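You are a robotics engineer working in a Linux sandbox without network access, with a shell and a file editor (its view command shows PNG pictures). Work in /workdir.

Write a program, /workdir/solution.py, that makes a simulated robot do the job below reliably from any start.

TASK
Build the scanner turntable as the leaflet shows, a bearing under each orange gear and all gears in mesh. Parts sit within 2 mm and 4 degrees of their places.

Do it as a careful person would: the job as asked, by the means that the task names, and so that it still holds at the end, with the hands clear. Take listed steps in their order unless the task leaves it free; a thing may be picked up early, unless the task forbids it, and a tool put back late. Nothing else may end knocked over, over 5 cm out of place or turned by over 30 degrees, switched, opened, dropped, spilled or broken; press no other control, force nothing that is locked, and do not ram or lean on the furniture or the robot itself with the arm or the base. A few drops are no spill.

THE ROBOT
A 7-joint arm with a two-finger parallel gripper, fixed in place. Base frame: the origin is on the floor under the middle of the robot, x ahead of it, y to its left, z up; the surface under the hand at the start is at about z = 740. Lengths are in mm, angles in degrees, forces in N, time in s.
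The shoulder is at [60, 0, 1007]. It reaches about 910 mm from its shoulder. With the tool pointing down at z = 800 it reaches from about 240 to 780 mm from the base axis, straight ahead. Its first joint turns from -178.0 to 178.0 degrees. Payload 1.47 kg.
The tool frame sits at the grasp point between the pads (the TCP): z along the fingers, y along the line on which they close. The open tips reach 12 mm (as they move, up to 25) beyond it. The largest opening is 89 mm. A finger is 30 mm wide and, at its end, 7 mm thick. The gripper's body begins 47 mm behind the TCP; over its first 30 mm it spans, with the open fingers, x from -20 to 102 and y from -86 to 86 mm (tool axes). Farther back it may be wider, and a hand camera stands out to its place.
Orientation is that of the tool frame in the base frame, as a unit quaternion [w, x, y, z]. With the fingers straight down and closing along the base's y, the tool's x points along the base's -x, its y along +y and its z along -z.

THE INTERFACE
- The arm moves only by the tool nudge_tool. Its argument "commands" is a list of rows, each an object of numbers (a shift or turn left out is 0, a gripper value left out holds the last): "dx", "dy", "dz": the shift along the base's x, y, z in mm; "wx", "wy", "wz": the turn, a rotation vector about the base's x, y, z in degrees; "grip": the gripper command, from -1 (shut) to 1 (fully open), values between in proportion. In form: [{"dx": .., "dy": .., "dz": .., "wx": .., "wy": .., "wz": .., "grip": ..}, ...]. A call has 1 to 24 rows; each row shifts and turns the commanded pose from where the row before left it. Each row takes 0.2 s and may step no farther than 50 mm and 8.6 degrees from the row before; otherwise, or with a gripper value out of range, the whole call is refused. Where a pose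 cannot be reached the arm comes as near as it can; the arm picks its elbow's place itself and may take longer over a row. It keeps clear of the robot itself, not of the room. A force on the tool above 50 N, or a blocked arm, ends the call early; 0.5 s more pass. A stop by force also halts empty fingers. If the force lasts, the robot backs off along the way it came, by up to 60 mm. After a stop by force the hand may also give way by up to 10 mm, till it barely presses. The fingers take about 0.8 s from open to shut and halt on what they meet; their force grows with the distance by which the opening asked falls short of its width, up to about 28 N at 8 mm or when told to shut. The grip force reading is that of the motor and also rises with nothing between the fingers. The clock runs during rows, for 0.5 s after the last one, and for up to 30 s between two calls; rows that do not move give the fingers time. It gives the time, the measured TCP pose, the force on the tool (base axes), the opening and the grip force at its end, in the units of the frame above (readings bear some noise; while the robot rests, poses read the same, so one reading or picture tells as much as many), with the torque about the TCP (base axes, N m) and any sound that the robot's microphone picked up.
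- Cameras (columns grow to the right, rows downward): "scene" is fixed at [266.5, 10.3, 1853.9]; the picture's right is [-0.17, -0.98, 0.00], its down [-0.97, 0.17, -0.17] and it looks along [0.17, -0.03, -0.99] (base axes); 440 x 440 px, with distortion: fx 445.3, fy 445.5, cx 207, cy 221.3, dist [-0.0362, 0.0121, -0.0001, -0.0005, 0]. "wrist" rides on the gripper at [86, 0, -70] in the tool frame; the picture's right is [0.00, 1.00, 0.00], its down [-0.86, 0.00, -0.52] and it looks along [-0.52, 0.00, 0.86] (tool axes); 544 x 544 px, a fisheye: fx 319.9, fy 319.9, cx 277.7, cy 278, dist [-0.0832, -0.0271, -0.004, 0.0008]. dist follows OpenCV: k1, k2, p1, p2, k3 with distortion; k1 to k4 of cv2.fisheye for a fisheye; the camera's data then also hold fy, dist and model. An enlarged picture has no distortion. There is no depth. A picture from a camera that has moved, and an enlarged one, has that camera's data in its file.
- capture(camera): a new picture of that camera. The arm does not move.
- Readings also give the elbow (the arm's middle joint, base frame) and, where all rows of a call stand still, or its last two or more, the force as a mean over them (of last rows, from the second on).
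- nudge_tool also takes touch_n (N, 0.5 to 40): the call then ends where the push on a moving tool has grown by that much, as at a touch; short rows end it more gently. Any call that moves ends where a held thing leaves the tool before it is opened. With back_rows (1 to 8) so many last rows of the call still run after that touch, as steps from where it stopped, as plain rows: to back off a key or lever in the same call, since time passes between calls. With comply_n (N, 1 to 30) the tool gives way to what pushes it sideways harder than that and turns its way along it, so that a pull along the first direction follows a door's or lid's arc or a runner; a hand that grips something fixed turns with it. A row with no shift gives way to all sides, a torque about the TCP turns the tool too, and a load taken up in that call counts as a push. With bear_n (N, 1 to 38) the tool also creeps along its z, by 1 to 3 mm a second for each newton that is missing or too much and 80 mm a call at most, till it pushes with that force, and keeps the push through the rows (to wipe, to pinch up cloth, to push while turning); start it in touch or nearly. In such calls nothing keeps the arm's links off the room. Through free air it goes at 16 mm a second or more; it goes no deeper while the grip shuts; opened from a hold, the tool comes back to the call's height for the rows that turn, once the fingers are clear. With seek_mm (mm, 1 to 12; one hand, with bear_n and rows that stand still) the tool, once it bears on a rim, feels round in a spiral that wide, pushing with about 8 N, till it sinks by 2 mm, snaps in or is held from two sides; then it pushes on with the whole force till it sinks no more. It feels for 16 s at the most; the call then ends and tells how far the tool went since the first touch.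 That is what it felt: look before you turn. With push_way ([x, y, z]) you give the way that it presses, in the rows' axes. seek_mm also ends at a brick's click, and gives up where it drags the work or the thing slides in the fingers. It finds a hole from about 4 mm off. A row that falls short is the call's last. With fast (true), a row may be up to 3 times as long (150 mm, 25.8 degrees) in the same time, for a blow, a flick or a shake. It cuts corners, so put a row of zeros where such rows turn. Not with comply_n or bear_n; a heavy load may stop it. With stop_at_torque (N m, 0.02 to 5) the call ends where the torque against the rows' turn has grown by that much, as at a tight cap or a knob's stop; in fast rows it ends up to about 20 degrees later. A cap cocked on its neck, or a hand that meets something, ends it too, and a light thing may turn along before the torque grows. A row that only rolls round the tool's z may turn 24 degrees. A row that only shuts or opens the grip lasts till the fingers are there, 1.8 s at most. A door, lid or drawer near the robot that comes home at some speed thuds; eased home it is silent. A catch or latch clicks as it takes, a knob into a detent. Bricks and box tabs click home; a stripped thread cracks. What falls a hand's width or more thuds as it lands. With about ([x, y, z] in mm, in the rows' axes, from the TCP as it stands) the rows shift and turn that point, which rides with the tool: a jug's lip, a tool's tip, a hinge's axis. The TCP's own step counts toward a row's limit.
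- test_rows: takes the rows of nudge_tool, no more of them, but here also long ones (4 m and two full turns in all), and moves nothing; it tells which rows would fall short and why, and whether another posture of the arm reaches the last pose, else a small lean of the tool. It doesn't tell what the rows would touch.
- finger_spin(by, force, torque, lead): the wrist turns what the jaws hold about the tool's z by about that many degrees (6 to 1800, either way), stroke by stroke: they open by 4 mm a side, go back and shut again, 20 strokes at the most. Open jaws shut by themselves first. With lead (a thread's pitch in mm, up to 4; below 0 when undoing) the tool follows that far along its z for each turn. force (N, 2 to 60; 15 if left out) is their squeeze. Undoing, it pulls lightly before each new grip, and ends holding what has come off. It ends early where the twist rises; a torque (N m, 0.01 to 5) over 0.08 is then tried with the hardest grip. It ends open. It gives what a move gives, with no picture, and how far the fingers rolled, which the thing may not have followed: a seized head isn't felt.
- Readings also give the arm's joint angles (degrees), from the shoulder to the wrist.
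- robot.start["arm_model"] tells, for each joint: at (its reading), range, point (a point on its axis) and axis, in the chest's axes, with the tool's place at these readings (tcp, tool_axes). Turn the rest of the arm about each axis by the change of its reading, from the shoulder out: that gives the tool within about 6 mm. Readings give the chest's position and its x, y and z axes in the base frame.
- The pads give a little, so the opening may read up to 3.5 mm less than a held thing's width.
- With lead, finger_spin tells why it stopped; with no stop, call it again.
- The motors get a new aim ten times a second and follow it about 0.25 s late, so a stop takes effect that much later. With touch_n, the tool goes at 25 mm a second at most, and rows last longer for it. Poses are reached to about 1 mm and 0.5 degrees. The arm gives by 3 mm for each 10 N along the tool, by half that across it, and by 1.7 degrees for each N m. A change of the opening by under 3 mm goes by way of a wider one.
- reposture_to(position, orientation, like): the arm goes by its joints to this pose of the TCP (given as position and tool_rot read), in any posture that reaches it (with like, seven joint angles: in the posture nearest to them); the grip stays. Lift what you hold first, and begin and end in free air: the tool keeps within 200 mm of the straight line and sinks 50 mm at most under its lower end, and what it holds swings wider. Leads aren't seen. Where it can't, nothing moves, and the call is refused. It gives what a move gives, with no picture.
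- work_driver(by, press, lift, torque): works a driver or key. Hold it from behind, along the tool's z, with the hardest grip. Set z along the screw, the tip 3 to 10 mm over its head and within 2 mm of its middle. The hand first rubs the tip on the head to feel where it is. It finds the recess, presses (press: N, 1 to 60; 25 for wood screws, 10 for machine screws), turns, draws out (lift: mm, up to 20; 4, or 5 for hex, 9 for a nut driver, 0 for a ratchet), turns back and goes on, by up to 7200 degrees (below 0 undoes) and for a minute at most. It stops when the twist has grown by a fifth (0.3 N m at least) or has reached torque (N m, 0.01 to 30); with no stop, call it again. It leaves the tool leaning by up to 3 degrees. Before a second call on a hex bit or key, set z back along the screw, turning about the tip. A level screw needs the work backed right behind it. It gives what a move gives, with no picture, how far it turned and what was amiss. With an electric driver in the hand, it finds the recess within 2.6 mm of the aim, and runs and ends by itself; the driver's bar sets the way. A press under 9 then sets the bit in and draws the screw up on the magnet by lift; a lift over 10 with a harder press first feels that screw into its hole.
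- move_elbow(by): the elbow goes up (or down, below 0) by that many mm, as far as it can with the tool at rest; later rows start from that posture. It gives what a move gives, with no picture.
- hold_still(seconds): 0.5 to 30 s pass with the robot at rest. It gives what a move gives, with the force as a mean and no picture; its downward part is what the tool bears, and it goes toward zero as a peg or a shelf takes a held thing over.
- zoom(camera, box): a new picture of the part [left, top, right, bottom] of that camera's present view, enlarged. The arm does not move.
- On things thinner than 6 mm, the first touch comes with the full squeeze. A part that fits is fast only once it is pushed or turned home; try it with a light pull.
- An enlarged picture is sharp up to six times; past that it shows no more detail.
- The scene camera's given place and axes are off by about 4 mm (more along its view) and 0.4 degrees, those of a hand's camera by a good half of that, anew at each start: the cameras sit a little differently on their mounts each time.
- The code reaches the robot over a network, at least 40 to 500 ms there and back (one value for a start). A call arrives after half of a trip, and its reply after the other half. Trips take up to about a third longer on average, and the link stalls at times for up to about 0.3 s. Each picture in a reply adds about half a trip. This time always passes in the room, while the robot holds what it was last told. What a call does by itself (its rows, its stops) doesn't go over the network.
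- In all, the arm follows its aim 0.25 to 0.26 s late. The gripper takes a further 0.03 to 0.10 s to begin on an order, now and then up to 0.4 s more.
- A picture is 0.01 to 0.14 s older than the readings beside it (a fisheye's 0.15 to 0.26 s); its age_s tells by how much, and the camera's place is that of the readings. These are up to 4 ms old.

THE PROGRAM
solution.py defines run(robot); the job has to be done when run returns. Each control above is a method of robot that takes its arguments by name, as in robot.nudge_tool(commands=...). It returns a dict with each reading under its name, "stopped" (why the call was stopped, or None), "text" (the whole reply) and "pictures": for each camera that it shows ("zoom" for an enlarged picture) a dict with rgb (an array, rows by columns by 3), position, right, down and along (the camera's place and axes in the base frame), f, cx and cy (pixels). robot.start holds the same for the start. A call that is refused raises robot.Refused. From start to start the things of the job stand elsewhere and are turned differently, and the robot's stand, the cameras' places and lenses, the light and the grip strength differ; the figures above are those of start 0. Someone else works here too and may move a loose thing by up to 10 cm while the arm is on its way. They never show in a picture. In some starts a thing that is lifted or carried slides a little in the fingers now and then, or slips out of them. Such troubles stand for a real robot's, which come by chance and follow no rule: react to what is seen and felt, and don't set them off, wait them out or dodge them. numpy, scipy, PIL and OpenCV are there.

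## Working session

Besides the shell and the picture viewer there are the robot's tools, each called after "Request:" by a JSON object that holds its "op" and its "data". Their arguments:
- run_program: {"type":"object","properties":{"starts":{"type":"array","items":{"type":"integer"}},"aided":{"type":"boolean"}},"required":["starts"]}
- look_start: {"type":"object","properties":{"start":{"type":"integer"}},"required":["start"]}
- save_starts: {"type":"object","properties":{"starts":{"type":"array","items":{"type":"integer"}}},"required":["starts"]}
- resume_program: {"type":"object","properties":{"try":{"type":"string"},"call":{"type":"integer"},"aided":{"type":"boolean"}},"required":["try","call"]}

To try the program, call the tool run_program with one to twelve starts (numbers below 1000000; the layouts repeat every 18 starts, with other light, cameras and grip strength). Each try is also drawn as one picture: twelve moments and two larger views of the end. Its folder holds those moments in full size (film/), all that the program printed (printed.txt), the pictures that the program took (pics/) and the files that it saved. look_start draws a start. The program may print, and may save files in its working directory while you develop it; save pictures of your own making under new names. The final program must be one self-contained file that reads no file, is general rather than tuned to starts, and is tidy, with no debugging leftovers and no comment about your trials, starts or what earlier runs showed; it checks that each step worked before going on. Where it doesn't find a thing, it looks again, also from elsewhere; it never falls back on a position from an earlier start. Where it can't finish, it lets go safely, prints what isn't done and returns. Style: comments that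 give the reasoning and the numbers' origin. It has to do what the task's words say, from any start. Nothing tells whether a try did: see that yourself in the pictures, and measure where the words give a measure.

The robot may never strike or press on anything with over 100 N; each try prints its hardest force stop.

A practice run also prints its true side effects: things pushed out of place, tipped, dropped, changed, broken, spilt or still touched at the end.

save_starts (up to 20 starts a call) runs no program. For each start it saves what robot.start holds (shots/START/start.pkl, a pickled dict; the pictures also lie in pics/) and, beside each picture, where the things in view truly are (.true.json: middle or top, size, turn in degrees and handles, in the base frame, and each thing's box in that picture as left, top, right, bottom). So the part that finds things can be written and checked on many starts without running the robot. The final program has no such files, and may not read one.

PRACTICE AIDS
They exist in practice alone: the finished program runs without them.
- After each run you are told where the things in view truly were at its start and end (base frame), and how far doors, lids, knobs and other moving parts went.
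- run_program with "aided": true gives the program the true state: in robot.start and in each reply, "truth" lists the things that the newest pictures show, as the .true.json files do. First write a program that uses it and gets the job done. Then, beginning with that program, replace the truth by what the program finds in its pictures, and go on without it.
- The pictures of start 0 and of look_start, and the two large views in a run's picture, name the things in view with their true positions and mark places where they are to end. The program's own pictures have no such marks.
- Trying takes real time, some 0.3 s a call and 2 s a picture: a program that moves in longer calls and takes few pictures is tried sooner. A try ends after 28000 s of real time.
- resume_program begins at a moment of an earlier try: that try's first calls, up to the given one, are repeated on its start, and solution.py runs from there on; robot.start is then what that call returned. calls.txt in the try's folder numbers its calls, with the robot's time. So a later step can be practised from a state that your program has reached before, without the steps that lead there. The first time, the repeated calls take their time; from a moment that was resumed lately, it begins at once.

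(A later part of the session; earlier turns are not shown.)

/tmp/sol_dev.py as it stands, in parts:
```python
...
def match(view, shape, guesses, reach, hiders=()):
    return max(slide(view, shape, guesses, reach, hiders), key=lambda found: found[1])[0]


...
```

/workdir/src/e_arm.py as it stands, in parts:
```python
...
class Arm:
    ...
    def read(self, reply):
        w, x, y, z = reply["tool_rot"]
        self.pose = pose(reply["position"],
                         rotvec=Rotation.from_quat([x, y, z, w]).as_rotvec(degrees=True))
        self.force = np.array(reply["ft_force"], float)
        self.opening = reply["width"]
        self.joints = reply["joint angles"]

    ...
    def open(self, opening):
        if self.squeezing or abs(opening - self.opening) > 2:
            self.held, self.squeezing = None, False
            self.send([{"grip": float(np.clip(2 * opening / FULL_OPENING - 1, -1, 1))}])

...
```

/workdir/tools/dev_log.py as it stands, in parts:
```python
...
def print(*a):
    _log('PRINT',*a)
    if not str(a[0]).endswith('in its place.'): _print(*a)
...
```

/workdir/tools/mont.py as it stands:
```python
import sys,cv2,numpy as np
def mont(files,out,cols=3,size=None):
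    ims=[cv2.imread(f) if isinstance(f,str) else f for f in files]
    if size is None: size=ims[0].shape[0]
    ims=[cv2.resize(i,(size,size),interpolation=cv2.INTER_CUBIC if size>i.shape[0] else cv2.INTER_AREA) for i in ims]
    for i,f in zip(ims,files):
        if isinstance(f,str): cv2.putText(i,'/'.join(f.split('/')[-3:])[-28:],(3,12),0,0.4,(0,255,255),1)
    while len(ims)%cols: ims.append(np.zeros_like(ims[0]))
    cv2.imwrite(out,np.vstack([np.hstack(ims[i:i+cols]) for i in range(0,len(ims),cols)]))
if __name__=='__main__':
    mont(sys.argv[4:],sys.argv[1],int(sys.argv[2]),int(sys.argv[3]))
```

```bash
cd /workdir && cat src/h_build.py
```

```text
# -------------------------------------------------------------------------- the job

ATTEMPTS = 6        # for each part
ANOTHER_SIDE = 80   # a turn of the wrist that changes a view's glare and what it hides
SPREAD = 16.0       # how much wider than a part the fingers come down around it
LEANS = range(-30, 61, 6)   # beyond these the camera or the wrist would meet the table


def leaning(lean):
    """The hand pointing down, then turned about its closing line so that the camera rises."""
    return DOWN @ pose(rotvec=(0, lean, 0))


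def grasps(part, lean):
    """The tool poses that grip a part for seating, with the hand leaning by that much."""
    kind = part.kind
    # A leaning finger reaches deepest at one corner; a round part is taken near it.
    corner = -np.copysign(9, lean) if lean and not kind.hollow else kind.grip_corner
    height = kind.grip_height + (15 - abs(corner)) * np.sin(np.radians(abs(lean)))
    hand = leaning(lean) @ inv(pose((corner, 0, tip_depth(kind.grip_width))))
    return [part.pose @ pose(polar(kind.grip_offset, line, height), line + turn) @ hand
            for line in kind.grip_lines for turn in kind.grip_turns]


def rim_grasps(part, lean, depth):
    """The tool poses that grip a round part's rim, with the fingers at that angle to its
    axis and their tips that far past its middle."""
    kind = part.kind
    return [part.pose @ pose(kind.middle, line + 90) @ leaning(lean)
            @ inv(pose((corner, 0, tip_depth(kind.grip_width) - depth)))
            for line in kind.grip_lines for corner in (-11, 0, 11)]


def face_grasps(part):
    """The tool poses that pinch the outer 9 mm of a round part's two faces."""
    kind = part.kind
    return [part.pose @ pose(kind.middle, line) @ pose(rotvec=(side, 0, 0))
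            @ pose((0, 0, 9 - kind.radius - tip_depth(kind.height)))
            for line in range(0, 360, 10) for side in (90, -90)]


def grasp_options(part):
    """Sets of tool poses with the width that they grip, the most useful first."""
    kind = part.kind
    for lean in sorted(range(-30, 31, 6), key=abs):     # a lean adds to the arm's reach
        yield grasps(part, lean), kind.grip_width
    if kind.rolls:
        yield rim_grasps(part, 0, 4.5 - kind.height / 2), kind.grip_width   # if it is hemmed in
        # These serve to right a fallen part: it is set down with the hand leaning by up to
        # 60. From 120 or less it then tips onto its underside, from 150 it stands on its rim.
        for lean in (45, 60, 75, 90, 105, 120, -45, -60, -75, -90, 150, 156):
            yield rim_grasps(part, lean, kind.radius / 5), kind.grip_width
        yield face_grasps(part), kind.height


def settled(kind, T):
    """Where a part comes to rest that is let go on the table in that pose."""
    if tilt_of(T) > 70:     # beyond its tipping point, so on its rim
        return T
    return pose((*apply(T, kind.middle)[:2], TABLE), yaw_of(T))


class Builder:
    def __init__(self, robot):
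        self.arm = Arm(robot)
        self.eyes = Eyes(robot, self.arm)
        self.bench = Bench(self.arm, self.eyes)
        self.turntable = self.bench.turntable

    def build(self):
        self.arm.unwind(HOME)
        self.bench.survey([PLATTER])
        self.persist(self.calibrate)
        self.bench.survey(KINDS)
        self.persist(self.overlook)
        for kind in LEAFLET_ORDER:
            for place in kind.places:
                self.persist(self.mount, kind, place)
                print(f"The {kind.name} is in its place.")

    def persist(self, step, *arguments):
        """Does a step with an empty hand, and again after a setback."""
        for attempts_left in reversed(range(ATTEMPTS)):
            try:
                self.empty_hand()
                return step(*arguments)
            except Setback as setback:
                if not attempts_left:
                    raise
                print(f"Trying again: {setback}.")
                self.bench.shunned.append(self.arm.pose)

    # ---- looking

    def find(self, kind):
        """The nearest loose thing of that kind, after a search for any that is missing."""
        if self.bench.missing(kind):
            self.bench.hunt(kind)
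        if not self.bench.of_kind(kind):
            raise Setback(f"no {kind.name} is to be seen")
        return min(self.bench.of_kind(kind), key=lambda part: apart(part.pose, self.arm.pose))

    def lose(self, part, trouble="is not where it was"):
        """Forgets where a thing lies, so that it is looked for afresh."""
        self.bench.lying.remove(part)
        self.bench.doubted.append(part)
        return Setback(f"the {part.kind.name} {trouble}")

    def calibrate(self):
        """Measures the wrist camera's mount by looking at the platter from all round."""
        platter, sightings = self.find(PLATTER), []
        ahead = heading(platter.pose[:3, 3])
        for turn, height in ((-135, 120), (-45, 100), (45, 120), (135, 100)):
            above = pose(platter.pose[:3, 3] + (0, 0, height), ahead + turn) @ DOWN
            self.bench.travel(self.bench.drawn_in(above))
            view = self.eyes.closeup(platter.pose, PLATTER.radius + 10, PLATTER.height)
            guess = match(view, PLATTER.rough, [platter.pose], 30)
            guess = match(view, PLATTER.shape, [guess], 8)
            T, share = fit(view, PLATTER.shape, guess, FREE, self.arm.fingers())
            if share < CONVINCING:
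                raise self.lose(platter)
            platter.pose = pose((*T[:2, 3], TABLE), yaw_of(T))
            sightings.append((view, T))
        if not self.eyes.adjust_mount(sightings):
            raise Setback("the platter moved while the camera was being checked")
        T = view.given @ self.eyes.mounts["wrist"] @ inv(view.pose) @ T
        self.bench.anchor = platter.pose = pose((*T[:2, 3], TABLE), yaw_of(T))

    def measure_turntable(self, needed):
        """Measures it afresh, as pushes shift it; gives the picture, or None if it isn't there."""
        turntable = self.turntable
        radius = RING.radius + 3 if turntable.seated(PLANET) else PIN_CIRCLE + 15
        view = self.eyes.closeup(turntable.pose @ pose((0, 0, DECK)), radius, PIN_TOP - DECK)
        seen = turntable.measure(view, turntable.pose, self.bench.hand(), needed)
        if seen is None:
            return None
        turntable.pose = seen
        return view

    def hover(self, swing):
        """Brings the camera over the turntable, with the wrist turned by swing."""
        # The camera stands 86 mm out from the TCP. It has to see past a carried part,
        # which is kept low; with an empty hand it can stand back.
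        out, height = (95, 80) if self.bench.carried else (60, 120)
        middle, aim = self.find(BASE).pose[:3, 3], self.arm.aim
        turn = np.clip(wrist_turn(aim), -100, 100) - np.copysign(swing, wrist_turn(aim))
        T = pose(yaw=heading(middle) + turn - attitude(aim)[2]) @ aim
        T = shifted(T, middle - apply(T, (out, 0, -70)))
        self.bench.travel(self.bench.drawn_in(at_height(T, TABLE + height + self.bench.hang(T))))

    def overlook(self, swing=0):
        """Measures the turntable from above, from other sides too if need be."""
        for swing in (swing, ANOTHER_SIDE, ANOTHER_SIDE):
            self.hover(swing)
            view = self.measure_turntable(needed=2)
            if view:
                return view
            self.bench.lying.remove(self.turntable)
        raise Setback("the turntable cannot be measured")

    # ---- handling

    def mount(self, kind, place):
        self.take_upright(kind, place)
        try:
            self.insert(place)
        except Slipped as setback:
            print(f"Looking where it fell: {setback}.")
        if not self.persist(self.inspect, kind, place):
            raise Setback(f"the {kind.name} is not in its seat")

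    def take_upright(self, kind, place):
        """Picks up such a part; a fallen one is turned and set down until it lies right."""
        for _ in range(5):
            self.pick(self.find(kind), place)
            if self.bench.carried.pose[2, 2] < -0.8:
                return
            self.empty_hand()
        raise Setback(f"the {kind.name} cannot be turned upright")

    def seating(self, held, place, width):
        """The tool pose that puts a part, held like that, in its seat; None if there is none."""
        poses = [self.turntable.pose @ shifted(seat, (0, 0, held.kind.glide)) @ inv(held.pose)
                 for seat in self.turntable.seats(held.kind, place)]
        return self.bench.choose([T for T in poses if T[2, 2] < -0.8], width + held.kind.release)

    def plan_grasp(self, part, place):
        """The best grasp: the tool's pose, the width and the opening for it. If possible it
        has room to spare, comes from above, and lets the part be seated without a regrip."""
        for margin, steepest, direct in ((2.5, 37, True), (2.5, 37, False), (0.5, 55, False)):
            for poses, width in grasp_options(part):
                poses = [T for T in poses if T[2, 2] < -np.cos(np.radians(steepest))]
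                for opening in (width + SPREAD, width + 6):
                    grasp = self.bench.choose(poses, opening, margin, but=part)
                    if grasp is None:
                        continue
                    held = Part(part.kind, inv(grasp) @ part.pose)
                    if not direct or self.seating(held, place, width) is not None:
                        return grasp, width, opening
        raise self.lose(part, "lies where the hand cannot get at it")

    def backed_off(self, grasp, width, gap):
        """The grasp drawn back along the fingers until they clear what is near by a gap."""
        tips = apply(grasp, (0, 0, tip_depth(width)))[2]
        return grasp @ pose((0, 0, (self.bench.skyline(grasp, 40) + gap - tips) / grasp[2, 2]))

    def pick(self, part, place):
        arm, bench, kind = self.arm, self.bench, part.kind
        grasp, width, opening = self.plan_grasp(part, place)
        for _ in range(4):      # until it lies right under the hand
            arm.open(opening)
            bench.travel(self.backed_off(grasp, width, 20))
            seen = bench.examine(part, 20)
            if seen is None:
                raise self.lose(part)
            part.pose, planned = seen, grasp
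            grasp, width, opening = self.plan_grasp(part, place)
            if close_by(grasp, planned):
                break
        bench.travel(self.backed_off(grasp, width, 8))
        arm.open(opening)
        if arm.move(grasp, 3, touch=4) and arm.pose[2, 3] > grasp[2, 3] + min(kind.height / 3, 5):
            raise Setback(f"the hand met something beside the {kind.name}")
        arm.shut()
        if abs(arm.opening - width) > 3:
            raise Setback(f"the fingers closed to {arm.opening:.0f} mm, not on the {kind.name}")
        arm.held = arm.opening
        bench.lying.remove(part)
        bench.carried = Part(kind, inv(arm.pose) @ part.pose)
        if not arm.comes_free():
            arm.held = None
            raise Setback(f"the fingers caught the turntable along with the {kind.name}")

    def plan_seating(self, place):
        part = self.bench.carried
        target = self.seating(part, place, self.arm.opening)
        if target is None:
            raise Setback(f"the {part.kind.name} cannot be seated as it is held")
        return target

    def sight_held(self, guess):
        """The pose of the part in the fingers, which may have slid."""
        kind = self.bench.carried.kind
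        view = self.eyes.closeup(guess, kind.radius + 12, kind.height)
        seen = sight(view, kind.shape, guess, 12, self.arm.fingers() + self.bench.camouflage(kind))
        if seen is None:
            raise Setback(f"the {kind.name} cannot be made out in the fingers")
        return seen

    def line_up(self, place):
        """Holds the part over its seat and measures both; gives the tool pose that joins them."""
        arm, part, kind = self.arm, self.bench.carried, self.bench.carried.kind
        above = max(PIN_TOP, kind.entry) + HEADROOM - kind.seat - kind.glide
        self.find(BASE)
        if kind is PLATTER:     # from right above, it hides the whole turntable
            self.overlook()
        target = self.plan_seating(place)
        for _ in range(4):
            self.bench.travel(shifted(target, (0, 0, above)))
            if kind is not PLATTER and not self.measure_turntable(needed=1):
                self.overlook()
                self.bench.travel(shifted(self.plan_seating(place), (0, 0, above)))
            part.pose = inv(arm.pose) @ self.sight_held(arm.pose @ part.pose)
            target = self.plan_seating(place)
            if close_by(target, arm.pose):
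                break
        return target

    def lower(self, target):
        """Feels the part down to target; tells whether it got there."""
        for radius in (0, 1, 1, 1.6, 2.2):
            if radius:
                self.arm.wiggle(radius)
            self.arm.move(shifted(target, (0, 0, -1)), 1.2, touch=6)
            if self.arm.pose[2, 3] < target[2, 3] + 2:      # any hold-up is 4 mm or more
                return True
        return False

    def centre(self, place):
        """Ring and platter each have about 1 mm of play, which would add up. Each is eased
        off its seat and moved to the middle."""
        arm, part = self.arm, self.bench.carried
        arm.rest(2)
        if part.kind is RING:
            self.measure_turntable(needed=2)
        seat = self.turntable.pose @ self.turntable.seats(part.kind, place)[0]
        seen = self.sight_held(at_height(arm.pose @ part.pose, seat[2, 3]))
        target = shifted(arm.pose, (*(seat - seen)[:2, 3], 1))
        arm.move(target)
        arm.centre_on(target, 0.3)

    def insert(self, place):
        arm, kind = self.arm, self.bench.carried.kind
        for _ in range(3):
            target = self.line_up(place)
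            ground = shifted(target, (0, 0, -kind.seat - kind.glide))
            entry = shifted(ground, (0, 0, kind.entry + 3))
            self.bench.travel(shifted(ground, (0, 0, max(PIN_TOP, kind.entry) + 7)))
            if not arm.move(entry, 4, touch=4):
                arm.centre_on(entry, 0.5)
                if self.lower(target):
                    if kind in (RING, PLATTER):
                        self.centre(place)
                    arm.let_go(kind.release)
                    return
            arm.rise_to(entry[2, 3], 5)
        raise Setback(f"the {kind.name} does not go down into its seat")

    def look_at_seat(self, part, swing):
        """Where on the turntable such a part lies, if it is in that seat or caught over it."""
        turntable, kind = self.turntable, part.kind
        turntable.parts.append(part)        # for now, so that what it covers isn't looked for
        try:
            if kind is PLATTER:
                self.hover(swing)
                view = self.eyes.closeup(turntable.pose @ part.pose, kind.radius, kind.height)
            else:
                view = self.overlook(swing)
        finally:
            turntable.parts.remove(part)
        screens = self.arm.fingers() + [apply(turntable.pose, s) for s in turntable.screens(part)]
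        for above in np.arange(0, kind.entry - kind.seat + 1, 6):
            guess = shifted(turntable.pose @ part.pose, (0, 0, above))
            seen = sight(view, kind.shape, guess, 4, screens)
            if seen is not None:
                return inv(turntable.pose) @ seen
        return None

    def inspect(self, kind, place):
        """Tells whether such a part now sits in that seat, and if so enters it as seated."""
        turntable, rim = self.turntable, lathe([(kind.radius, 0)], 8)
        part = Part(kind, turntable.seats(kind, place)[0])
        for swing in (0, ANOTHER_SIDE):
            seen = self.look_at_seat(part, swing)
            if (seen is not None and apart(seen, part.pose) < 2
                    and apply(seen, rim)[:, 2].max() < kind.seat + 2.5):
                middle = (seen if kind is RING else part.pose)[:2, 3]
                turntable.parts.append(Part(kind, pose((*middle, kind.seat), yaw_of(seen))))
                return True
        if seen is not None:
            self.bench.lying.append(Part(kind, turntable.pose @ seen))
        return False

    def put_down(self):
        """Sets the held part on a clear piece of the mat, as upright as the hand can lean."""
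        arm, bench, part = self.arm, self.bench, self.bench.carried
        hand = max(map(leaning, LEANS), key=lambda T: (T @ part.pose)[2, 2] - tilt_of(T) / 300)
        clearing = bench.clearing()
        # The wrist is freest when the hand leans across the arm.
        poses = [pose(yaw=heading(clearing) + turn) @ hand for turn in (-110, -90, -60, 60, 90, 110)]
        poses = [shifted(T, clearing - apply(T @ part.pose, part.kind.middle)) for T in poses]
        target = bench.choose([at_height(T, TABLE + bench.hang(T)) for T in poses],
                              arm.opening + SPREAD)
        if target is None:
            raise Setback(f"there is no room to set the {part.kind.name} down")
        bench.travel(shifted(target, (0, 0, 20)))
        arm.move(shifted(target, (0, 0, -8)), 1.5, touch=3)
        bench.lying.append(Part(part.kind, settled(part.kind, arm.pose @ part.pose)))
        arm.let_go(SPREAD)

    def empty_hand(self):
        """Puts down what the hand still holds, and lifts the fingers clear."""
        if self.arm.held:
            self.put_down()
        elif self.arm.squeezing:
            self.arm.let_go(8)
        self.bench.carried = None
        if self.arm.contorted():
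            self.arm.unwind(HOME)
        self.arm.rise_to(TABLE + 125, 10)

    def withdraw(self):
        self.persist(self.arm.rise_to, TABLE + 180)

    def undone(self):
        return [kind.name for kind in LEAFLET_ORDER
                for _ in kind.places[len(self.turntable.seated(kind)):]]


def run(robot):
    builder = Builder(robot)
    for stage in (builder.build, builder.withdraw):
        try:
            stage()
        except (Setback, Stuck, robot.Refused) as trouble:
            print(f"Stopped: {trouble}.")
            if isinstance(trouble, Stuck):
                break
    undone = builder.undone()
    print("Not done: " + ", ".join(undone) + "." if undone else "The turntable is built.")
```

```bash
cd /workdir && cat tools/dev_log.py tools/fin.py tools/build.sh tools/lg.sh tools/ev.sh tools/sub.py; ls runs | tail -20
```

```text
# ======================= DEV HOOKS =======================
import pickle as _pk, time as _tm, traceback as _tb
_LOG=open('log.txt','w'); _N=[0]; _FITS=[]; _T=[0.0]
def _log(*a):
    _LOG.write(f'[{_N[0]:3d} {_T[0]:5.0f}] '+' '.join(str(x) for x in a)+'\n'); _LOG.flush()
def _p(T): return 'None' if T is None else f'({T[0,3]:.2f},{T[1,3]:.2f},{T[2,3]:.2f}) y{yaw_of(T):.1f} t{tilt_of(T):.1f}'
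def _sn(s):
    for k in KINDS:
        if k.shape is s: return k.name
    return s.tone.__name__
_print=print
def print(*a):
    _log('PRINT',*a)
    if not str(a[0]).endswith('in its place.'): _print(*a)
_fit0=fit
def fit(view,shape,start,slack,hiders=(),*a,**k):
    T,sh=_fit0(view,shape,start,slack,hiders,*a,**k); shapes=[shape]
    _log('   fit',view.lens.get('n'),'+'.join(_sn(s) for s in shapes),'F' if slack is FREE else 'L',_p(T),f'{sh:.2f}',f'#{len(_FITS)}')
    _FITS.append(dict(n=view.lens.get('n'),cam=view.pose,shapes=[(None if _sn(s)!=s.tone.__name__ else [np.float32(x) for x in s.solids],_sn(s),s.face,s.period,[np.float32(x) for x in s.screens]) for s in shapes],start=start,T=T,slack=slack,hiders=[np.float32(x) for x in hiders],share=sh))
    return T,sh
def _wrap(cls,name,show=lambda r:''):
    f=getattr(cls,name)
    def g(self,*a,**k):
        _log('>',name,*[getattr(x,'name',None) or getattr(getattr(x,'kind',None),'name','') or (x if isinstance(x,str) else '') for x in a])
        r=f(self,*a,**k)
        s=show(r)
        if s: _log('<',name,s)
        return r
    setattr(cls,name,g)
for _n in ('calibrate','overlook','pick','insert','inspect','put_down'):
    if hasattr(Builder,_n): _wrap(Builder,_n)
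_wrap(Arm,'wiggle'); _wrap(Builder,'line_up',_p); _wrap(Turntable,'measure',_p); _wrap(Bench,'search'); _wrap(Bench,'walk_round'); _wrap(Builder,'plan_grasp',lambda r:_p(r[0])+f' w{r[1]} o{r[2]}'); _wrap(Bench,'examine',_p)
_am=Eyes.adjust_mount
def _adj(self,s):
    r=_am(self,s); m=self.mounts['wrist']; _log('mount',r,m[:3,3].round(2),rotvec_of(m).round(2))
    for v,T in s: _log('    ',_p(v.given@m@inv(v.pose)@T))
    return r
Eyes.adjust_mount=_adj
class _R:
    def __init__(s,r): s._r=r; s.start=r.start; s.Refused=r.Refused
    def __getattr__(s,n):
        f=getattr(s._r,n)
        def g(**k):
            _N[0]+=1
            try: r=f(**k)
            except s._r.Refused as e: _log('REFUSED',n,e); raise
            for p in (r.get('pictures') or {}).values(): p['n']=_N[0]
            if 't' in r: _T[0]=r['t']
            if 'position' in r:
                c=k.get('commands',[])
                extra={a:b for a,b in r.items() if 'sound' in a or 'hear' in a}
                _log('  ',n[:5],len(c),{a:b for a,b in k.items() if a not in('commands','position','orientation','like')} or '',r['position'],'F',r['ft_force'],'M',r['moment'],'w',r['width'],'j',[round(j) for j in r['joint angles'][2:]],r['stopped'] or '',extra or '')
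            if r.get('truth') and n=='zoom':
                for t in r['truth']: _log('      truth',t['name'],t['centre'],t['yaw'],t['tilt'])
            return r
        return g
_run0=run
def run(robot):
    t=_tm.process_time()
    try: _run0(_R(robot))
    except Exception: _log(_tb.format_exc()); _print(_tb.format_exc()[-900:])
    finally:
        _pk.dump(_FITS,open('fits.pkl','wb')); _print('calls',_N[0],'t',_T[0],'cpu',round(_tm.process_time()-t))
import sys,re,glob,numpy as np
for f in sorted(sum((glob.glob(f'/workdir/runs/{a}_*/log.txt') for a in sys.argv[1:]),[])):
    L=open(f).read().split('\n')
    if not any('is built' in l for l in L): continue
    def last(pat,end):
        for l in reversed(L[:end]):
            m=re.search(pat+r' \((.*?),(.*?),(.*?)\)',l)
            if m: return np.array([float(x) for x in m.groups()])
    out=[]
    for name in ('sun gear','ring gear','keeper','platter'):
        e=[i for i,l in enumerate(L) if f'The {name} is in its' in l][0]
        d=last(name+' [LF]',e)-last('< measure',e); out.append(f'{name[:4]} {d[0]:5.1f},{d[1]:5.1f} ={np.hypot(*d[:2]):.1f}')
    print(f.split('/')[-2].ljust(13),' | '.join(out),'inj' if any('INJECT platter' in l for l in L) else '')
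#!/bin/bash
cd /workdir; cat src/[a-h]_*.py > solution.py
for f in "$@"; do cat $f >> solution.py; done
python3 -m py_compile solution.py
#!/bin/bash
# lg.sh run from to [pattern]
grep -v truth runs/$1/log.txt | awk -v a=$2 -v b=$3 '{n=substr($0,2,4)+0; if(n>=a&&n<=b)print}' | grep -E "${4:-.}" | sed -E "s/ M \[[^]]*\]//; s/: the force on the tool changed.*//; s/ +/ /g; s/\{'touch_n': ([0-9.]+)\}/t\1/" | cut -c1-170
#!/bin/bash
# ev.sh run pattern before after [regex]: the log around the first event
n=$(grep "$2" runs/$1/log.txt | head -1 | cut -c2-4); bash tools/lg.sh $1 $((n-$3)) $((n+$4)) "${5:-nudge|PRINT|< |> (pick|insert|wiggle|search)}"
def sub(p,*pairs):
    p='/workdir/src/'+p if '/' not in p else p
    s=open(p).read()
    for a,b in pairs:
        if isinstance(a,tuple):
            i=s.index(a[0]); j=s.index(a[1],i); s=s[:i]+b+s[j:]
        else:
            assert s.count(a)==1,(p,a,s.count(a)); s=s.replace(a,b)
    open(p,'w').write(s)
026_start23
026_start24
026_start25
026_start26
026_start28
026_start32
027_start24
028_start33
028_start34
028_start35
028_start36
028_start37
028_start39
029_start40
030_start34
030_start41
030_start42
030_start43
030_start44
030_start45
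```

```bash
cd /workdir && ls runs/030_start45; cat runs/030_start45/printed.txt | tail -20; grep truth runs/030_start45/log.txt | grep -Ei "ring|base|platter" | grep -v bearing | tail -40 | cut -c1-140
```

```text
calls.txt
film
film.png
fits.pkl
log.txt
pics
printed.txt
solution.py
The turntable is built.
calls 319 t 431.9 cpu 18
[230   328]       truth turntable platter [667.0, -119.0, 758.0] -93.0 0
[231   328]       truth turntable base [594.0, 52.0, 770.0] -85.0 0
[231   328]       truth ring gear [593.0, 51.0, 829.0] 12.0 0
[231   328]       truth turntable platter [667.0, -119.0, 758.0] -93.0 0
[238   339]       truth turntable base [594.0, 52.0, 770.0] -85.0 0
[238   339]       truth ring gear [594.0, 53.0, 789.0] 13.0 0
[238   339]       truth turntable platter [667.0, -119.0, 758.0] -93.0 0
[239   339]       truth turntable base [594.0, 52.0, 770.0] -85.0 0
[239   339]       truth ring gear [594.0, 53.0, 789.0] 13.0 0
[239   339]       truth turntable platter [667.0, -119.0, 758.0] -93.0 0
[255   354]       truth turntable base [594.0, 52.0, 770.0] -85.0 0
[255   354]       truth ring gear [594.0, 52.0, 789.0] 13.0 0
[255   354]       truth turntable platter [667.0, -119.0, 758.0] -93.0 0
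[259   359]       truth turntable base [594.0, 52.0, 770.0] -85.0 0
[259   359]       truth ring gear [594.0, 52.0, 789.0] 13.0 0
[259   359]       truth turntable platter [667.0, -119.0, 758.0] -93.0 0
[267   371]       truth turntable base [594.0, 52.0, 770.0] -85.0 0
[267   371]       truth ring gear [594.0, 52.0, 789.0] 13.0 0
[267   371]       truth turntable platter [667.0, -119.0, 758.0] -93.0 0
[268   371]       truth turntable base [594.0, 52.0, 770.0] -85.0 0
[268   371]       truth ring gear [594.0, 52.0, 789.0] 13.0 0
[268   371]       truth turntable platter [667.0, -119.0, 758.0] -93.0 0
[281   387]       truth turntable base [594.0, 52.0, 770.0] -85.0 0
[281   387]       truth ring gear [594.0, 52.0, 789.0] 13.0 0
[281   387]       truth turntable platter [667.0, -119.0, 758.0] -93.0 0
[285   392]       truth turntable base [594.0, 52.0, 770.0] -85.0 0
[285   392]       truth ring gear [594.0, 52.0, 789.0] 13.0 0
[285   392]       truth turntable platter [667.0, -119.0, 758.0] -93.0 0
[292   403]       truth turntable base [594.0, 52.0, 770.0] -85.0 0
[292   403]       truth ring gear [594.0, 52.0, 789.0] 13.0 0
[292   403]       truth turntable platter [566.0, -41.0, 838.0] -77.0 0
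[294   405]       truth turntable base [594.0, 52.0, 770.0] -85.0 0
[294   405]       truth ring gear [594.0, 52.0, 789.0] 13.0 0
[294   405]       truth turntable platter [596.0, 50.0, 836.0] -66.0 0
[305   417]       truth turntable base [594.0, 52.0, 770.0] -85.0 0
[305   417]       truth ring gear [596.0, 53.0, 789.0] 13.0 0
[305   417]       truth turntable platter [595.0, 52.0, 814.0] -65.0 0
[318   430]       truth turntable base [594.0, 52.0, 770.0] -85.0 0
[318   430]       truth ring gear [596.0, 52.0, 789.0] 13.0 0
[318   430]       truth turntable platter [595.0, 51.0, 814.0] -65.0 0
```

```bash
cd /workdir && bash tools/ev.sh 030_start43 "cannot be made out" 14 12 "nudge|PRINT|< |> |fit.*ring"
```

```text
[207 409] nudge 1 [530.6, 171.9, 884.7] F [0.5, 1.2, -0.6] w 23.7 j [109, 116, 33, 58, -25] 
[208 412] nudge 8 [652.9, 346.6, 837.7] F [0.0, 0.5, -0.3] w 23.7 j [130, 57, 44, 76, -14] 
[209 414] nudge 3 [653.0, 346.0, 812.4] F [0.3, -0.1, 0.4] w 23.7 j [131, 59, 45, 74, -16] 
[209 414] > examine ring gear 
[210 414] fit 210 ring gear F (627.72,398.27,740.15) y-2.7 t0.2 0.88 #168
[210 414] fit 210 ring gear L (627.76,398.27,740.00) y-2.5 t0.0 0.84 #169
[210 414] < examine (627.76,398.27,740.00) y-2.5 t0.0
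[210 414] > plan_grasp ring gear 
[210 414] < plan_grasp (654.18,347.43,783.45) y27.5 t0.0 w7.3 o23.3
[211 416] nudge 3 [654.3, 348.0, 802.7] F [-1.6, -0.1, 0.0] w 23.7 j [131, 58, 46, 73, -16] 
[212 419] nudge 7 t4 [653.8, 346.3, 782.9] F [-0.4, 0.0, -0.4] w 23.7 j [131, 60, 47, 71, -16] 
[213 420] nudge 1 [653.9, 346.2, 783.0] F [1.0, -0.2, -0.5] w 7.2 j [131, 60, 47, 71, -16] 
[214 423] nudge 7 t10 [653.0, 346.2, 795.4] F [0.4, 0.2, -0.6] w 7.2 j [131, 60, 46, 72, -16] 
[214 423] > insert 
[214 423] > line_up 
[215 425] nudge 3 [653.9, 346.1, 858.9] F [0.3, -0.4, -1.4] w 7.2 j [131, 56, 43, 78, -14] 
[216 428] nudge 10 [609.2, 139.4, 856.4] F [-0.4, 0.9, -0.4] w 7.2 j [121, 100, 40, 63, -34] 
[217 428] > measure 
[217 428] < measure (585.45,192.27,740.00) y147.1 t0.0
[218 428] fit 218 ring gear F (586.78,191.88,814.22) y-6.0 t0.2 0.86 #183
[219 432] nudge 7 [633.0, 161.9, 856.4] F [0.6, -0.6, -1.3] w 7.2 j [128, 92, 36, 64, -63] 
[220 432] > measure 
[220 432] < measure (585.38,191.96,740.00) y147.1 t0.0
[221 432] fit 221 ring gear F (586.46,192.83,808.32) y27.0 t1.0 0.46 #197
[221 432] PRINT Trying again: the ring gear cannot be made out in the fingers.
[221 432] > put_down
[222 437] nudge 11 [396.7, 356.4, 856.1] F [-0.5, 0.0, 0.6] w 7.2 j [106, 119, 42, 58, 27] 
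[223 439] nudge 4 [395.9, 354.9, 801.7] F [-0.4, 0.1, -1.2] w 7.2 j [114, 120, 48, 52, 23] 
[224 442] nudge 19 t3 [396.7, 358.1, 791.8] F [1.1, -0.4, 0.4] w 7.2 j [115, 120, 50, 52, 23] stopped in row 9
[225 444] nudge 3 [396.8, 358.1, 791.8] F [0.1, 0.4, -0.6] w 7.2 j [115, 120, 50, 52, 23] 
[226 445] nudge 1 [396.8, 358.0, 791.8] F [-0.3, 0.1, -0.5] w 23.1 j [115, 120, 50, 52, 23] 
[227 447] nudge 7 t10 [397.2, 357.3, 804.5] F [0.0, 0.0, -0.2] w 23.1 j [113, 120, 48, 53, 24] 
[228 450] nudge 7 [396.4, 356.5, 865.3] F [-0.4, -0.1, -0.2] w 23.1 j [104, 118, 41, 59, 28] 
[228 450] > pick ring gear 
[228 450] > plan_grasp ring gear 
[228 450] < plan_grasp (397.72,357.76,783.45) y-9.0 t0.0 w7.3 o23.3
[229 452] nudge 4 [398.1, 359.0, 813.6] F [-1.1, 0.0, 1.0] w 23.1 j [112, 120, 47, 54, 24] 
[229 452] > examine ring gear 
[230 452] fit 230 ring gear F (406.27,414.28,740.00) y-38.9 t0.1 0.87 #198
[230 452] fit 230 ring gear L (406.27,414.28,740.00) y-38.8 t0.0 0.86 #199
[230 452] < examine (406.27,414.28,740.00) y-38.8 t0.0
[230 452] > plan_grasp ring gear 
[230 452] < plan_grasp (397.50,357.65,783.45) y-8.8 t0.0 w7.3 o23.3
[231 454] nudge 3 [397.0, 357.1, 802.9] F [-0.3, -0.1, 0.1] w 23.1 j [114, 120, 48, 53, 23] 
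[232 457] nudge 7 t4 [397.5, 357.6, 784.0] F [0.1, 0.4, 0.1] w 23.1 j [116, 120, 51, 51, 21] 
[233 458] nudge 1 [397.2, 357.4, 783.7] F [-0.8, 0.2, 0.2] w 7.4 j [116, 120, 51, 51, 21] 
```

```bash
cd /workdir && bash tools/lg.sh 030_start45 290 319 "nudge|PRINT|< |> |fit.*(ring|platter)"
```

```text
[290 401] nudge 3 [669.0, -121.0, 859.1] F [-0.5, -0.2, -0.9] w 24.0 j [27, 85, -19, 61, -57] 
[291 403] nudge 7 [566.7, -39.6, 859.8] F [0.9, 0.3, 0.3] w 24.0 j [37, 116, -14, 50, -67] 
[292 403] > measure 
[292 403] < measure (595.74,51.17,740.00) y124.2 t0.0
[293 405] nudge 6 [596.5, 52.1, 858.1] F [0.6, 0.2, -1.2] w 24.0 j [39, 109, -20, 52, -65] 
[294 405] fit 294 platter F (596.99,49.33,817.93) y24.1 t0.3 1.00 #278
[294 405] fit 294 platter L (596.94,49.40,818.10) y24.0 t0.0 1.00 #279
[294 405] < line_up (595.16,53.84,836.00) y84.4 t0.1
[295 408] nudge 3 [595.9, 53.4, 851.5] F [-0.2, -1.1, -0.8] w 24.0 j [39, 110, -20, 52, -65] 
[296 409] nudge 2 t4 [594.9, 54.5, 846.2] F [0.1, 0.1, -0.4] w 24.0 j [38, 110, -20, 51, -65] 
[297 409] nudge 1 [595.0, 54.5, 846.5] F [0.2, 0.1, -0.5] w 24.0 j [38, 110, -20, 51, -65] 
[298 410] nudge 1 [595.0, 54.5, 846.4] F [0.1, 0.5, -1.3] w 24.0 j [38, 110, -20, 51, -65] 
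[299 411] nudge 1 [595.6, 53.3, 847.3] F [0.4, 0.4, -0.4] w 24.0 j [38, 110, -20, 51, -65] 
[300 412] nudge 1 [594.1, 53.7, 847.2] F [0.2, -0.6, -1.0] w 24.0 j [39, 110, -20, 51, -65] 
[301 413] nudge 1 [595.6, 53.5, 847.9] F [0.1, 0.6, -1.5] w 24.0 j [38, 110, -20, 51, -65] 
[302 414] nudge 1 [595.4, 53.5, 846.2] F [-0.6, 0.8, -1.0] w 24.0 j [38, 110, -20, 51, -65] 
[303 416] nudge 10 t6 [595.7, 53.8, 835.9] F [-0.4, 0.7, 0.1] w 24.0 j [38, 110, -21, 50, -64] 
[304 417] nudge 2 [595.6, 53.9, 835.9] F [0.0, 0.2, 0.7] w 24.0 j [38, 110, -21, 50, -64] 
[305 417] fit 305 platter F (595.79,51.47,796.04) y24.5 t0.1 1.00 #280
[305 417] fit 305 platter L (595.74,51.46,796.00) y24.4 t0.1 1.00 #281
[306 419] nudge 1 [595.4, 54.0, 835.9] F [-0.1, -0.4, 0.3] w 24.0 j [38, 110, -21, 50, -64] 
[307 420] nudge 1 [595.6, 54.0, 835.9] F [-0.9, 1.0, 0.0] w 24.0 j [38, 110, -21, 50, -64] 
[308 420] nudge 1 [595.2, 52.9, 836.0] F [0.5, 0.6, -0.9] w 24.0 j [38, 110, -21, 50, -64] 
[309 421] nudge 1 [595.3, 54.3, 836.0] F [0.6, 0.3, -0.4] w 24.0 j [38, 110, -21, 50, -64] 
[310 422] nudge 1 [595.0, 52.9, 836.4] F [-0.2, -0.9, -1.0] w 24.0 j [38, 110, -21, 50, -64] 
[311 423] nudge 1 [596.4, 53.7, 836.2] F [-0.5, 0.4, -0.9] w 24.0 j [38, 110, -21, 50, -64] 
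[312 424] nudge 1 [595.4, 53.3, 835.9] F [-0.1, -0.8, -0.6] w 24.0 j [38, 110, -21, 50, -64] 
[313 425] nudge 1 [595.5, 53.3, 836.0] F [0.6, -0.2, 0.1] w 31.8 j [38, 110, -21, 50, -64] 
[314 427] nudge 7 t10 [595.1, 53.1, 847.7] F [-0.1, 0.6, 0.0] w 31.8 j [38, 110, -20, 51, -65] 
[315 428] nudge 2 [595.0, 53.3, 864.7] F [0.4, 0.4, -0.3] w 31.8 j [39, 109, -19, 53, -66] 
[315 428] > inspect platter 
[316 429] nudge 1 [595.4, 52.4, 870.3] F [0.2, 0.0, 0.7] w 31.8 j [39, 109, -18, 54, -66] 
[317 430] nudge 5 [589.2, -8.6, 885.6] F [0.0, 0.0, -0.4] w 31.8 j [39, 110, -15, 55, -75] 
[318 430] fit 318 platter F (596.24,50.69,795.90) y114.5 t0.2 1.00 #282
[318 430] fit 318 platter L (596.23,50.70,796.00) y114.5 t0.0 1.00 #283
[318 430] PRINT The platter is in its place.
[319 432] nudge 2 [590.3, -8.6, 919.1] F [0.2, -0.2, 1.2] w 31.8 j [40, 107, -13, 59, -77] 
[319 432] PRINT The turntable is built.
```

```bash
cd /workdir && python3 tools/ov.py 030_start43 2 500 183 197; bash tools/lg.sh 030_start43 233 260 "nudge|PRINT|< |> |fit.*ring" | head -50
```

```text
[233 458] nudge 1 [397.2, 357.4, 783.7] F [-0.8, 0.2, 0.2] w 7.4 j [116, 120, 51, 51, 21] 
[234 461] nudge 7 t10 [396.5, 356.9, 795.8] F [0.0, 0.3, -0.3] w 0.0 j [114, 120, 49, 52, 22] stopped in row 7: the held thing left the tool; the commanded pose is now th
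[235 462] nudge 3 [396.5, 356.9, 795.8] F [-1.0, -0.1, -0.5] w 0.0 j [114, 120, 49, 52, 22] 
[235 462] PRINT Trying again: the part slipped out of the fingers.
[236 464] nudge 1 [396.5, 356.9, 795.8] F [-0.1, 0.0, 0.2] w 7.9 j [114, 120, 49, 52, 22] 
[237 466] nudge 7 t10 [396.2, 356.5, 808.0] F [0.0, 0.2, 0.1] w 7.9 j [113, 120, 48, 53, 23] 
[238 468] nudge 6 [396.4, 357.5, 864.5] F [-0.7, 1.1, -1.1] w 7.9 j [104, 118, 42, 59, 26] 
[238 468] > search wrist 
[239 468] > examine ring gear wrist
[240 468] fit 240 ring gear F (405.95,412.87,740.59) y-3.9 t0.5 0.87 #200
[240 468] fit 240 ring gear L (405.71,413.08,740.00) y-3.9 t0.0 0.86 #201
[240 468] < examine (405.71,413.08,740.00) y-3.9 t0.0
[240 468] > pick ring gear 
[240 468] > plan_grasp ring gear 
[240 468] < plan_grasp (439.47,366.79,783.45) y36.1 t0.0 w7.3 o23.3
[241 472] nudge 1 [396.4, 357.7, 864.2] F [0.4, -0.3, 0.0] w 23.0 j [104, 118, 42, 59, 26] 
[242 474] nudge 7 [438.8, 368.2, 838.9] F [-0.2, 0.4, -0.3] w 23.0 j [120, 111, 38, 56, -18] 
[243 476] nudge 3 [440.0, 366.5, 816.0] F [-0.2, 0.5, -1.0] w 23.0 j [122, 112, 41, 54, -19] 
[243 476] > examine ring gear 
[244 476] fit 244 ring gear F (405.56,412.96,739.84) y-4.0 t0.1 0.90 #202
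[244 476] fit 244 ring gear L (405.65,412.92,740.00) y-4.0 t0.0 0.91 #203
[244 476] < examine (405.65,412.92,740.00) y-4.0 t0.0
[244 476] > plan_grasp ring gear 
[244 476] < plan_grasp (439.32,366.56,783.45) y36.0 t0.0 w7.3 o23.3
[245 478] nudge 3 [438.9, 365.5, 803.7] F [0.5, -0.7, -0.3] w 23.0 j [123, 112, 42, 52, -20] 
[246 481] nudge 7 t4 [439.3, 367.0, 783.1] F [-0.6, 0.9, 0.2] w 23.0 j [126, 112, 44, 50, -21] 
[247 483] nudge 1 [439.1, 366.8, 782.9] F [0.1, -0.8, 0.3] w 7.2 j [126, 113, 44, 49, -21] 
[248 485] nudge 7 t10 [439.0, 366.9, 794.7] F [0.3, -0.4, -0.6] w 7.2 j [125, 113, 43, 50, -20] 
[248 485] > insert 
[248 485] > line_up 
[249 487] nudge 3 [439.1, 367.0, 855.9] F [-0.7, 0.3, -1.3] w 7.2 j [118, 111, 36, 57, -17] 
[250 490] nudge 13 [551.6, 146.9, 857.5] F [0.0, -0.7, -1.5] w 7.2 j [106, 113, 47, 62, 21] 
[251 490] > measure 
[251 490] < measure (585.75,191.97,740.00) y147.0 t0.0
[252 490] fit 252 ring gear F (584.32,192.76,814.85) y-74.7 t0.5 0.82 #217
[252 490] fit 252 ring gear L (584.14,193.12,814.34) y-74.8 t0.3 0.73 #218
[252 490] < line_up (552.60,145.95,816.90) y-36.2 t0.3
[253 494] nudge 3 [552.5, 146.5, 849.1] F [0.0, 0.3, -0.5] w 7.2 j [107, 114, 48, 61, 20] 
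[254 496] nudge 4 t4 [552.7, 145.4, 836.1] F [-0.5, 0.5, -0.8] w 7.2 j [108, 114, 49, 60, 20] 
[255 497] nudge 1 [552.5, 145.5, 835.8] F [0.0, -0.2, -1.1] w 7.2 j [108, 114, 49, 60, 20] 
[256 501] nudge 17 t6 [553.1, 145.4, 816.7] F [0.2, 1.1, 1.7] w 7.2 j [111, 114, 52, 58, 19] 
[257 503] nudge 2 [553.0, 145.2, 816.7] F [-0.2, 1.3, 2.7] w 7.2 j [111, 114, 52, 58, 19] 
[258 503] > measure 
[258 503] < measure (586.20,192.47,740.00) y147.1 t0.0
[259 503] fit 259 ring gear F (586.87,191.22,775.50) y-75.3 t1.0 0.70 #232
[260 506] nudge 1 [553.0, 145.3, 816.8] F [-0.8, 0.6, 1.1] w 7.2 j [111, 114, 51, 58, 19] 
```

```bash
cd /workdir && cat > tools/tr.py <<'E'
import sys,re,glob,numpy as np
for f in sorted(glob.glob('/workdir/runs/*/log.txt')):
    if sys.argv[1:] and not any(f.split('/')[-2].startswith(a) for a in sys.argv[1:]): continue
    L=open(f).read().split('\n')
    if not any('is built' in l for l in L): continue
    rec={}
    for l in L:
        m=re.match(r'\[ *(\d+) +\d+\] +truth (.*?) \[(.*?)\]',l)
        if m: rec.setdefault(int(m[1]),{})[m[2]]=np.array([float(x) for x in m[3].split(',')])
    if not rec: continue
    seq=[]
    for n,r in sorted(rec.items()):
        if 'ring gear' in r and 'turntable base' in r and abs(r['ring gear'][2]-789)<1.5:
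            d=(r['ring gear']-r['turntable base'])[:2]
            p=r.get('turntable platter'); s=f'{d[0]:.0f},{d[1]:.0f}'
            if p is not None and abs(p[2]-814)<1.5: q=(p-r['turntable base'])[:2]; s+=f'/P{q[0]:.0f},{q[1]:.0f}'
            if not seq or seq[-1]!=s: seq.append(s)
    print(f.split('/')[-2].ljust(13),'  '.join(seq))
E
python3 tools/tr.py | tail -60
```

```text
011_start0    0,1  0,0  1,-1/P1,-1
014_start3    0,0  -1,0  1,-1/P1,-1
015_start0    1,0  1,-1/P1,-1
015_start1    -1,1  0,2/P0,2
015_start2    0,-1  1,0/P1,-1
015_start4    0,1  0,0/P0,0
019_start10   0,0  1,-1/P1,-1
019_start15   1,0  1,0/P1,0
019_start16   0,0  0,0/P-1,0
019_start5    1,0  2,0/P2,1
019_start6    0,1  -1,0/P0,0
019_start7    1,0  0,0/P1,0
019_start8    1,-1  1,-1/P1,-1
021_start14   1,0  1,-1  1,0/P1,1
022_start16   0,0  0,0/P0,1
022_start3    0,0  1,0/P1,1
022_start9    0,1  0,1/P0,1
023_start12   -1,-1  0,-1/P0,-1
023_start13   1,0  0,0/P0,0
024_start18   -1,-1  -1,-1/P-1,-2
024_start20   17,46  0,0  0,1  0,1/P0,0
025_start19   0,0  0,-1/P1,-1
026_start25   0,-1  0,-1/P0,-1
026_start26   1,-1  1,-1/P0,-2
026_start28   -1,1  -1,1/P-2,1
026_start32   0,0  0,0/P30,-47  0,0  0,0/P0,-1
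028_start33   1,-1  1,-1/P1,-1
028_start35   1,-1  1,-1/P1,0
028_start36   1,0  -1,1/P0,1
028_start37   0,-1  0,-1/P-1,-2
030_start34   1,0  1,0/P1,0  1,-1/P1,0
030_start41   1,0  0,0  0,0/P0,-1  0,-1/P1,-1
030_start42   0,-1  1,-1  1,-1/P1,-1  1,-1/P0,0
030_start43   0,-2  -1,0  -1,0/P-2,0  0,-1/P0,0
030_start44   0,1  0,1/P0,0  0,1/P0,1
030_start45   0,1  0,0  2,1/P1,0  2,0/P1,-1
```

View /workdir/view/m.png

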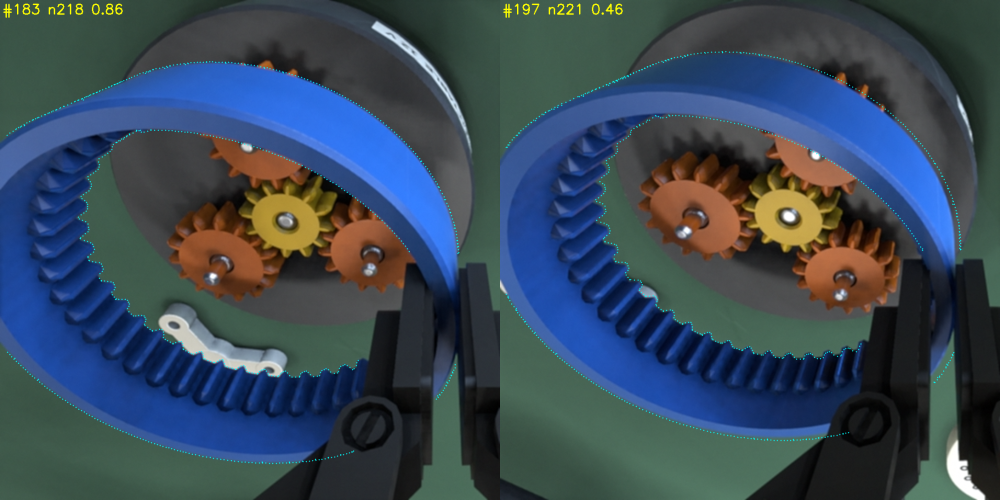

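```bash
cd /workdir && cat runs/030_start41/printed.txt; bash tools/ev.sh 030_start41 "cannot be seated" 22 8 "nudge|PRINT|< |> (pick|insert|wiggle|search|put)|fit.*bearing F" | cut -c1-140
```

```text
Looking where it fell: the part slipped out of the fingers.
Trying again: the bearing is not in its seat.
Trying again: the bearing is not where it was.
Trying again: the bearing cannot be seated as it is held.
The turntable is built.
calls 322 t 468.9 cpu 20
[ 91 135] nudge 11 [724.5, 56.6, 838.7] F [-0.3, 0.4, -0.1] w 21.9 j [38, 68, -32, 68, 61] 
[ 92 135] < measure (695.97,75.32,740.00) y-155.6 t0.0
[ 93 135] fit 93 bearing F (723.03,57.68,813.45) y-60.6 t0.3 1.00 #77
[ 93 135] < line_up (724.97,54.52,800.80) y-41.0 t0.1
[ 94 137] nudge 3 [724.4, 54.2, 832.0] F [0.0, 0.6, -0.5] w 21.9 j [38, 69, -32, 68, 61] 
[ 95 138] nudge 1 t4 [724.8, 54.5, 828.4] F [0.1, -0.4, 0.0] w 21.9 j [37, 69, -32, 67, 61] 
[ 96 143] nudge 24 t6 [724.6, 54.4, 801.0] F [-0.9, 0.9, -0.2] w 21.9 j [36, 70, -33, 64, 61] 
[ 97 144] nudge 1 [724.7, 54.4, 800.9] F [-0.5, 0.0, 0.7] w 30.0 j [36, 70, -33, 64, 61] 
[ 98 146] nudge 7 t10 [724.6, 54.1, 813.0] F [1.1, 0.8, 0.1] w 30.0 j [36, 70, -32, 66, 61] 
[ 99 148] nudge 6 [725.3, 53.7, 865.7] F [-0.5, -0.8, 0.3] w 30.0 j [37, 66, -30, 71, 59] 
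[100 150] nudge 6 [650.1, 112.7, 887.0] F [0.0, 0.1, 0.3] w 30.0 j [44, 89, -28, 65, 66] 
[101 150] < measure (695.82,75.53,740.00) y-155.7 t0.0
[101 150] fit 101 bearing F (723.54,55.72,775.16) y-155.6 t0.9 1.00 #83
[101 150] PRINT The bearing is in its place.
[101 150] > pick bearing 
[101 150] < plan_grasp (538.47,270.00,766.30) y-20.0 t0.0 w22 o38.0
[102 151] nudge 1 [650.3, 112.6, 887.0] F [-0.2, 0.1, 0.1] w 37.9 j [44, 89, -28, 65, 66] 
[103 153] nudge 7 [538.5, 270.5, 837.3] F [0.7, -0.2, 0.4] w 37.9 j [50, 106, -33, 55, 71] 
[104 155] nudge 4 [538.1, 270.4, 794.0] F [0.1, 0.9, 0.4] w 37.9 j [46, 108, -36, 50, 73] 
[105 155] fit 105 bearing F (539.41,270.75,739.98) y0.0 t0.0 1.00 #85
[105 155] < examine (539.42,270.75,740.00) y0.1 t0.0
[105 155] < plan_grasp (539.42,270.75,766.30) y-19.9 t0.0 w22 o38.0
[106 156] nudge 3 [538.9, 270.7, 780.3] F [0.3, -0.1, 0.4] w 37.9 j [45, 107, -37, 48, 74] 
[107 158] nudge 5 t4 [539.2, 271.3, 764.6] F [0.1, 0.1, 0.5] w 37.9 j [43, 107, -39, 47, 74] 
[108 159] nudge 1 [539.4, 270.7, 765.2] F [0.0, 0.2, -0.3] w 21.2 j [43, 107, -38, 47, 74] 
[109 161] nudge 7 t10 [539.4, 270.8, 778.2] F [0.4, 0.2, -0.6] w 21.2 j [44, 107, -37, 48, 74] 
[109 161] > insert 
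[110 162] nudge 3 [539.1, 270.0, 839.3] F [-0.6, -0.2, -0.9] w 21.2 j [50, 106, -32, 55, 71] 
[111 165] nudge 10 [699.6, 108.8, 839.2] F [-0.2, 0.5, 0.9] w 21.2 j [36, 76, -29, 65, 75] 
[112 165] < measure (695.61,75.59,740.00) y-155.7 t0.0
[113 165] fit 113 bearing F (698.95,108.71,817.02) y-30.9 t0.2 1.00 #91
[113 165] PRINT Trying again: the bearing cannot be seated as it is held.
[113 165] > put_down
[114 169] nudge 15 [408.0, 413.8, 840.0] F [-0.1, 0.1, -0.8] w 21.2 j [46, 109, -27, 52, 128] 
[115 171] nudge 4 [407.6, 413.4, 785.2] F [-0.5, -0.5, -0.5] w 21.2 j [41, 110, -32, 46, 131] 
[116 174] nudge 19 t3 [409.3, 414.2, 765.1] F [0.0, 0.0, 0.4] w 21.2 j [40, 110, -35, 44, 132] stopped in row 16
[117 176] nudge 3 [409.3, 414.2, 765.1] F [-0.5, -0.3, 0.4] w 21.2 j [40, 110, -35, 44, 132] 
[118 177] nudge 1 [409.3, 414.2, 765.1] F [0.5, -1.1, -0.8] w 37.7 j [40, 110, -35, 44, 133] 
[119 179] nudge 7 t10 [407.9, 415.0, 777.3] F [1.4, -1.0, -0.1] w 37.7 j [41, 110, -33, 45, 132] 
[120 181] nudge 9 [408.2, 414.6, 865.3] F [0.2, -0.2, 0.1] w 37.7 j [48, 108, -25, 55, 127] 
[120 181] > pick bearing 
[120 181] < plan_grasp (408.63,414.26,766.30) y-80.1 t0.0 w22 o38.0
[121 183] nudge 5 [407.7, 413.4, 793.4] F [-0.7, -0.1, 0.9] w 37.7 j [38, 110, -28, 46, 149] 
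```

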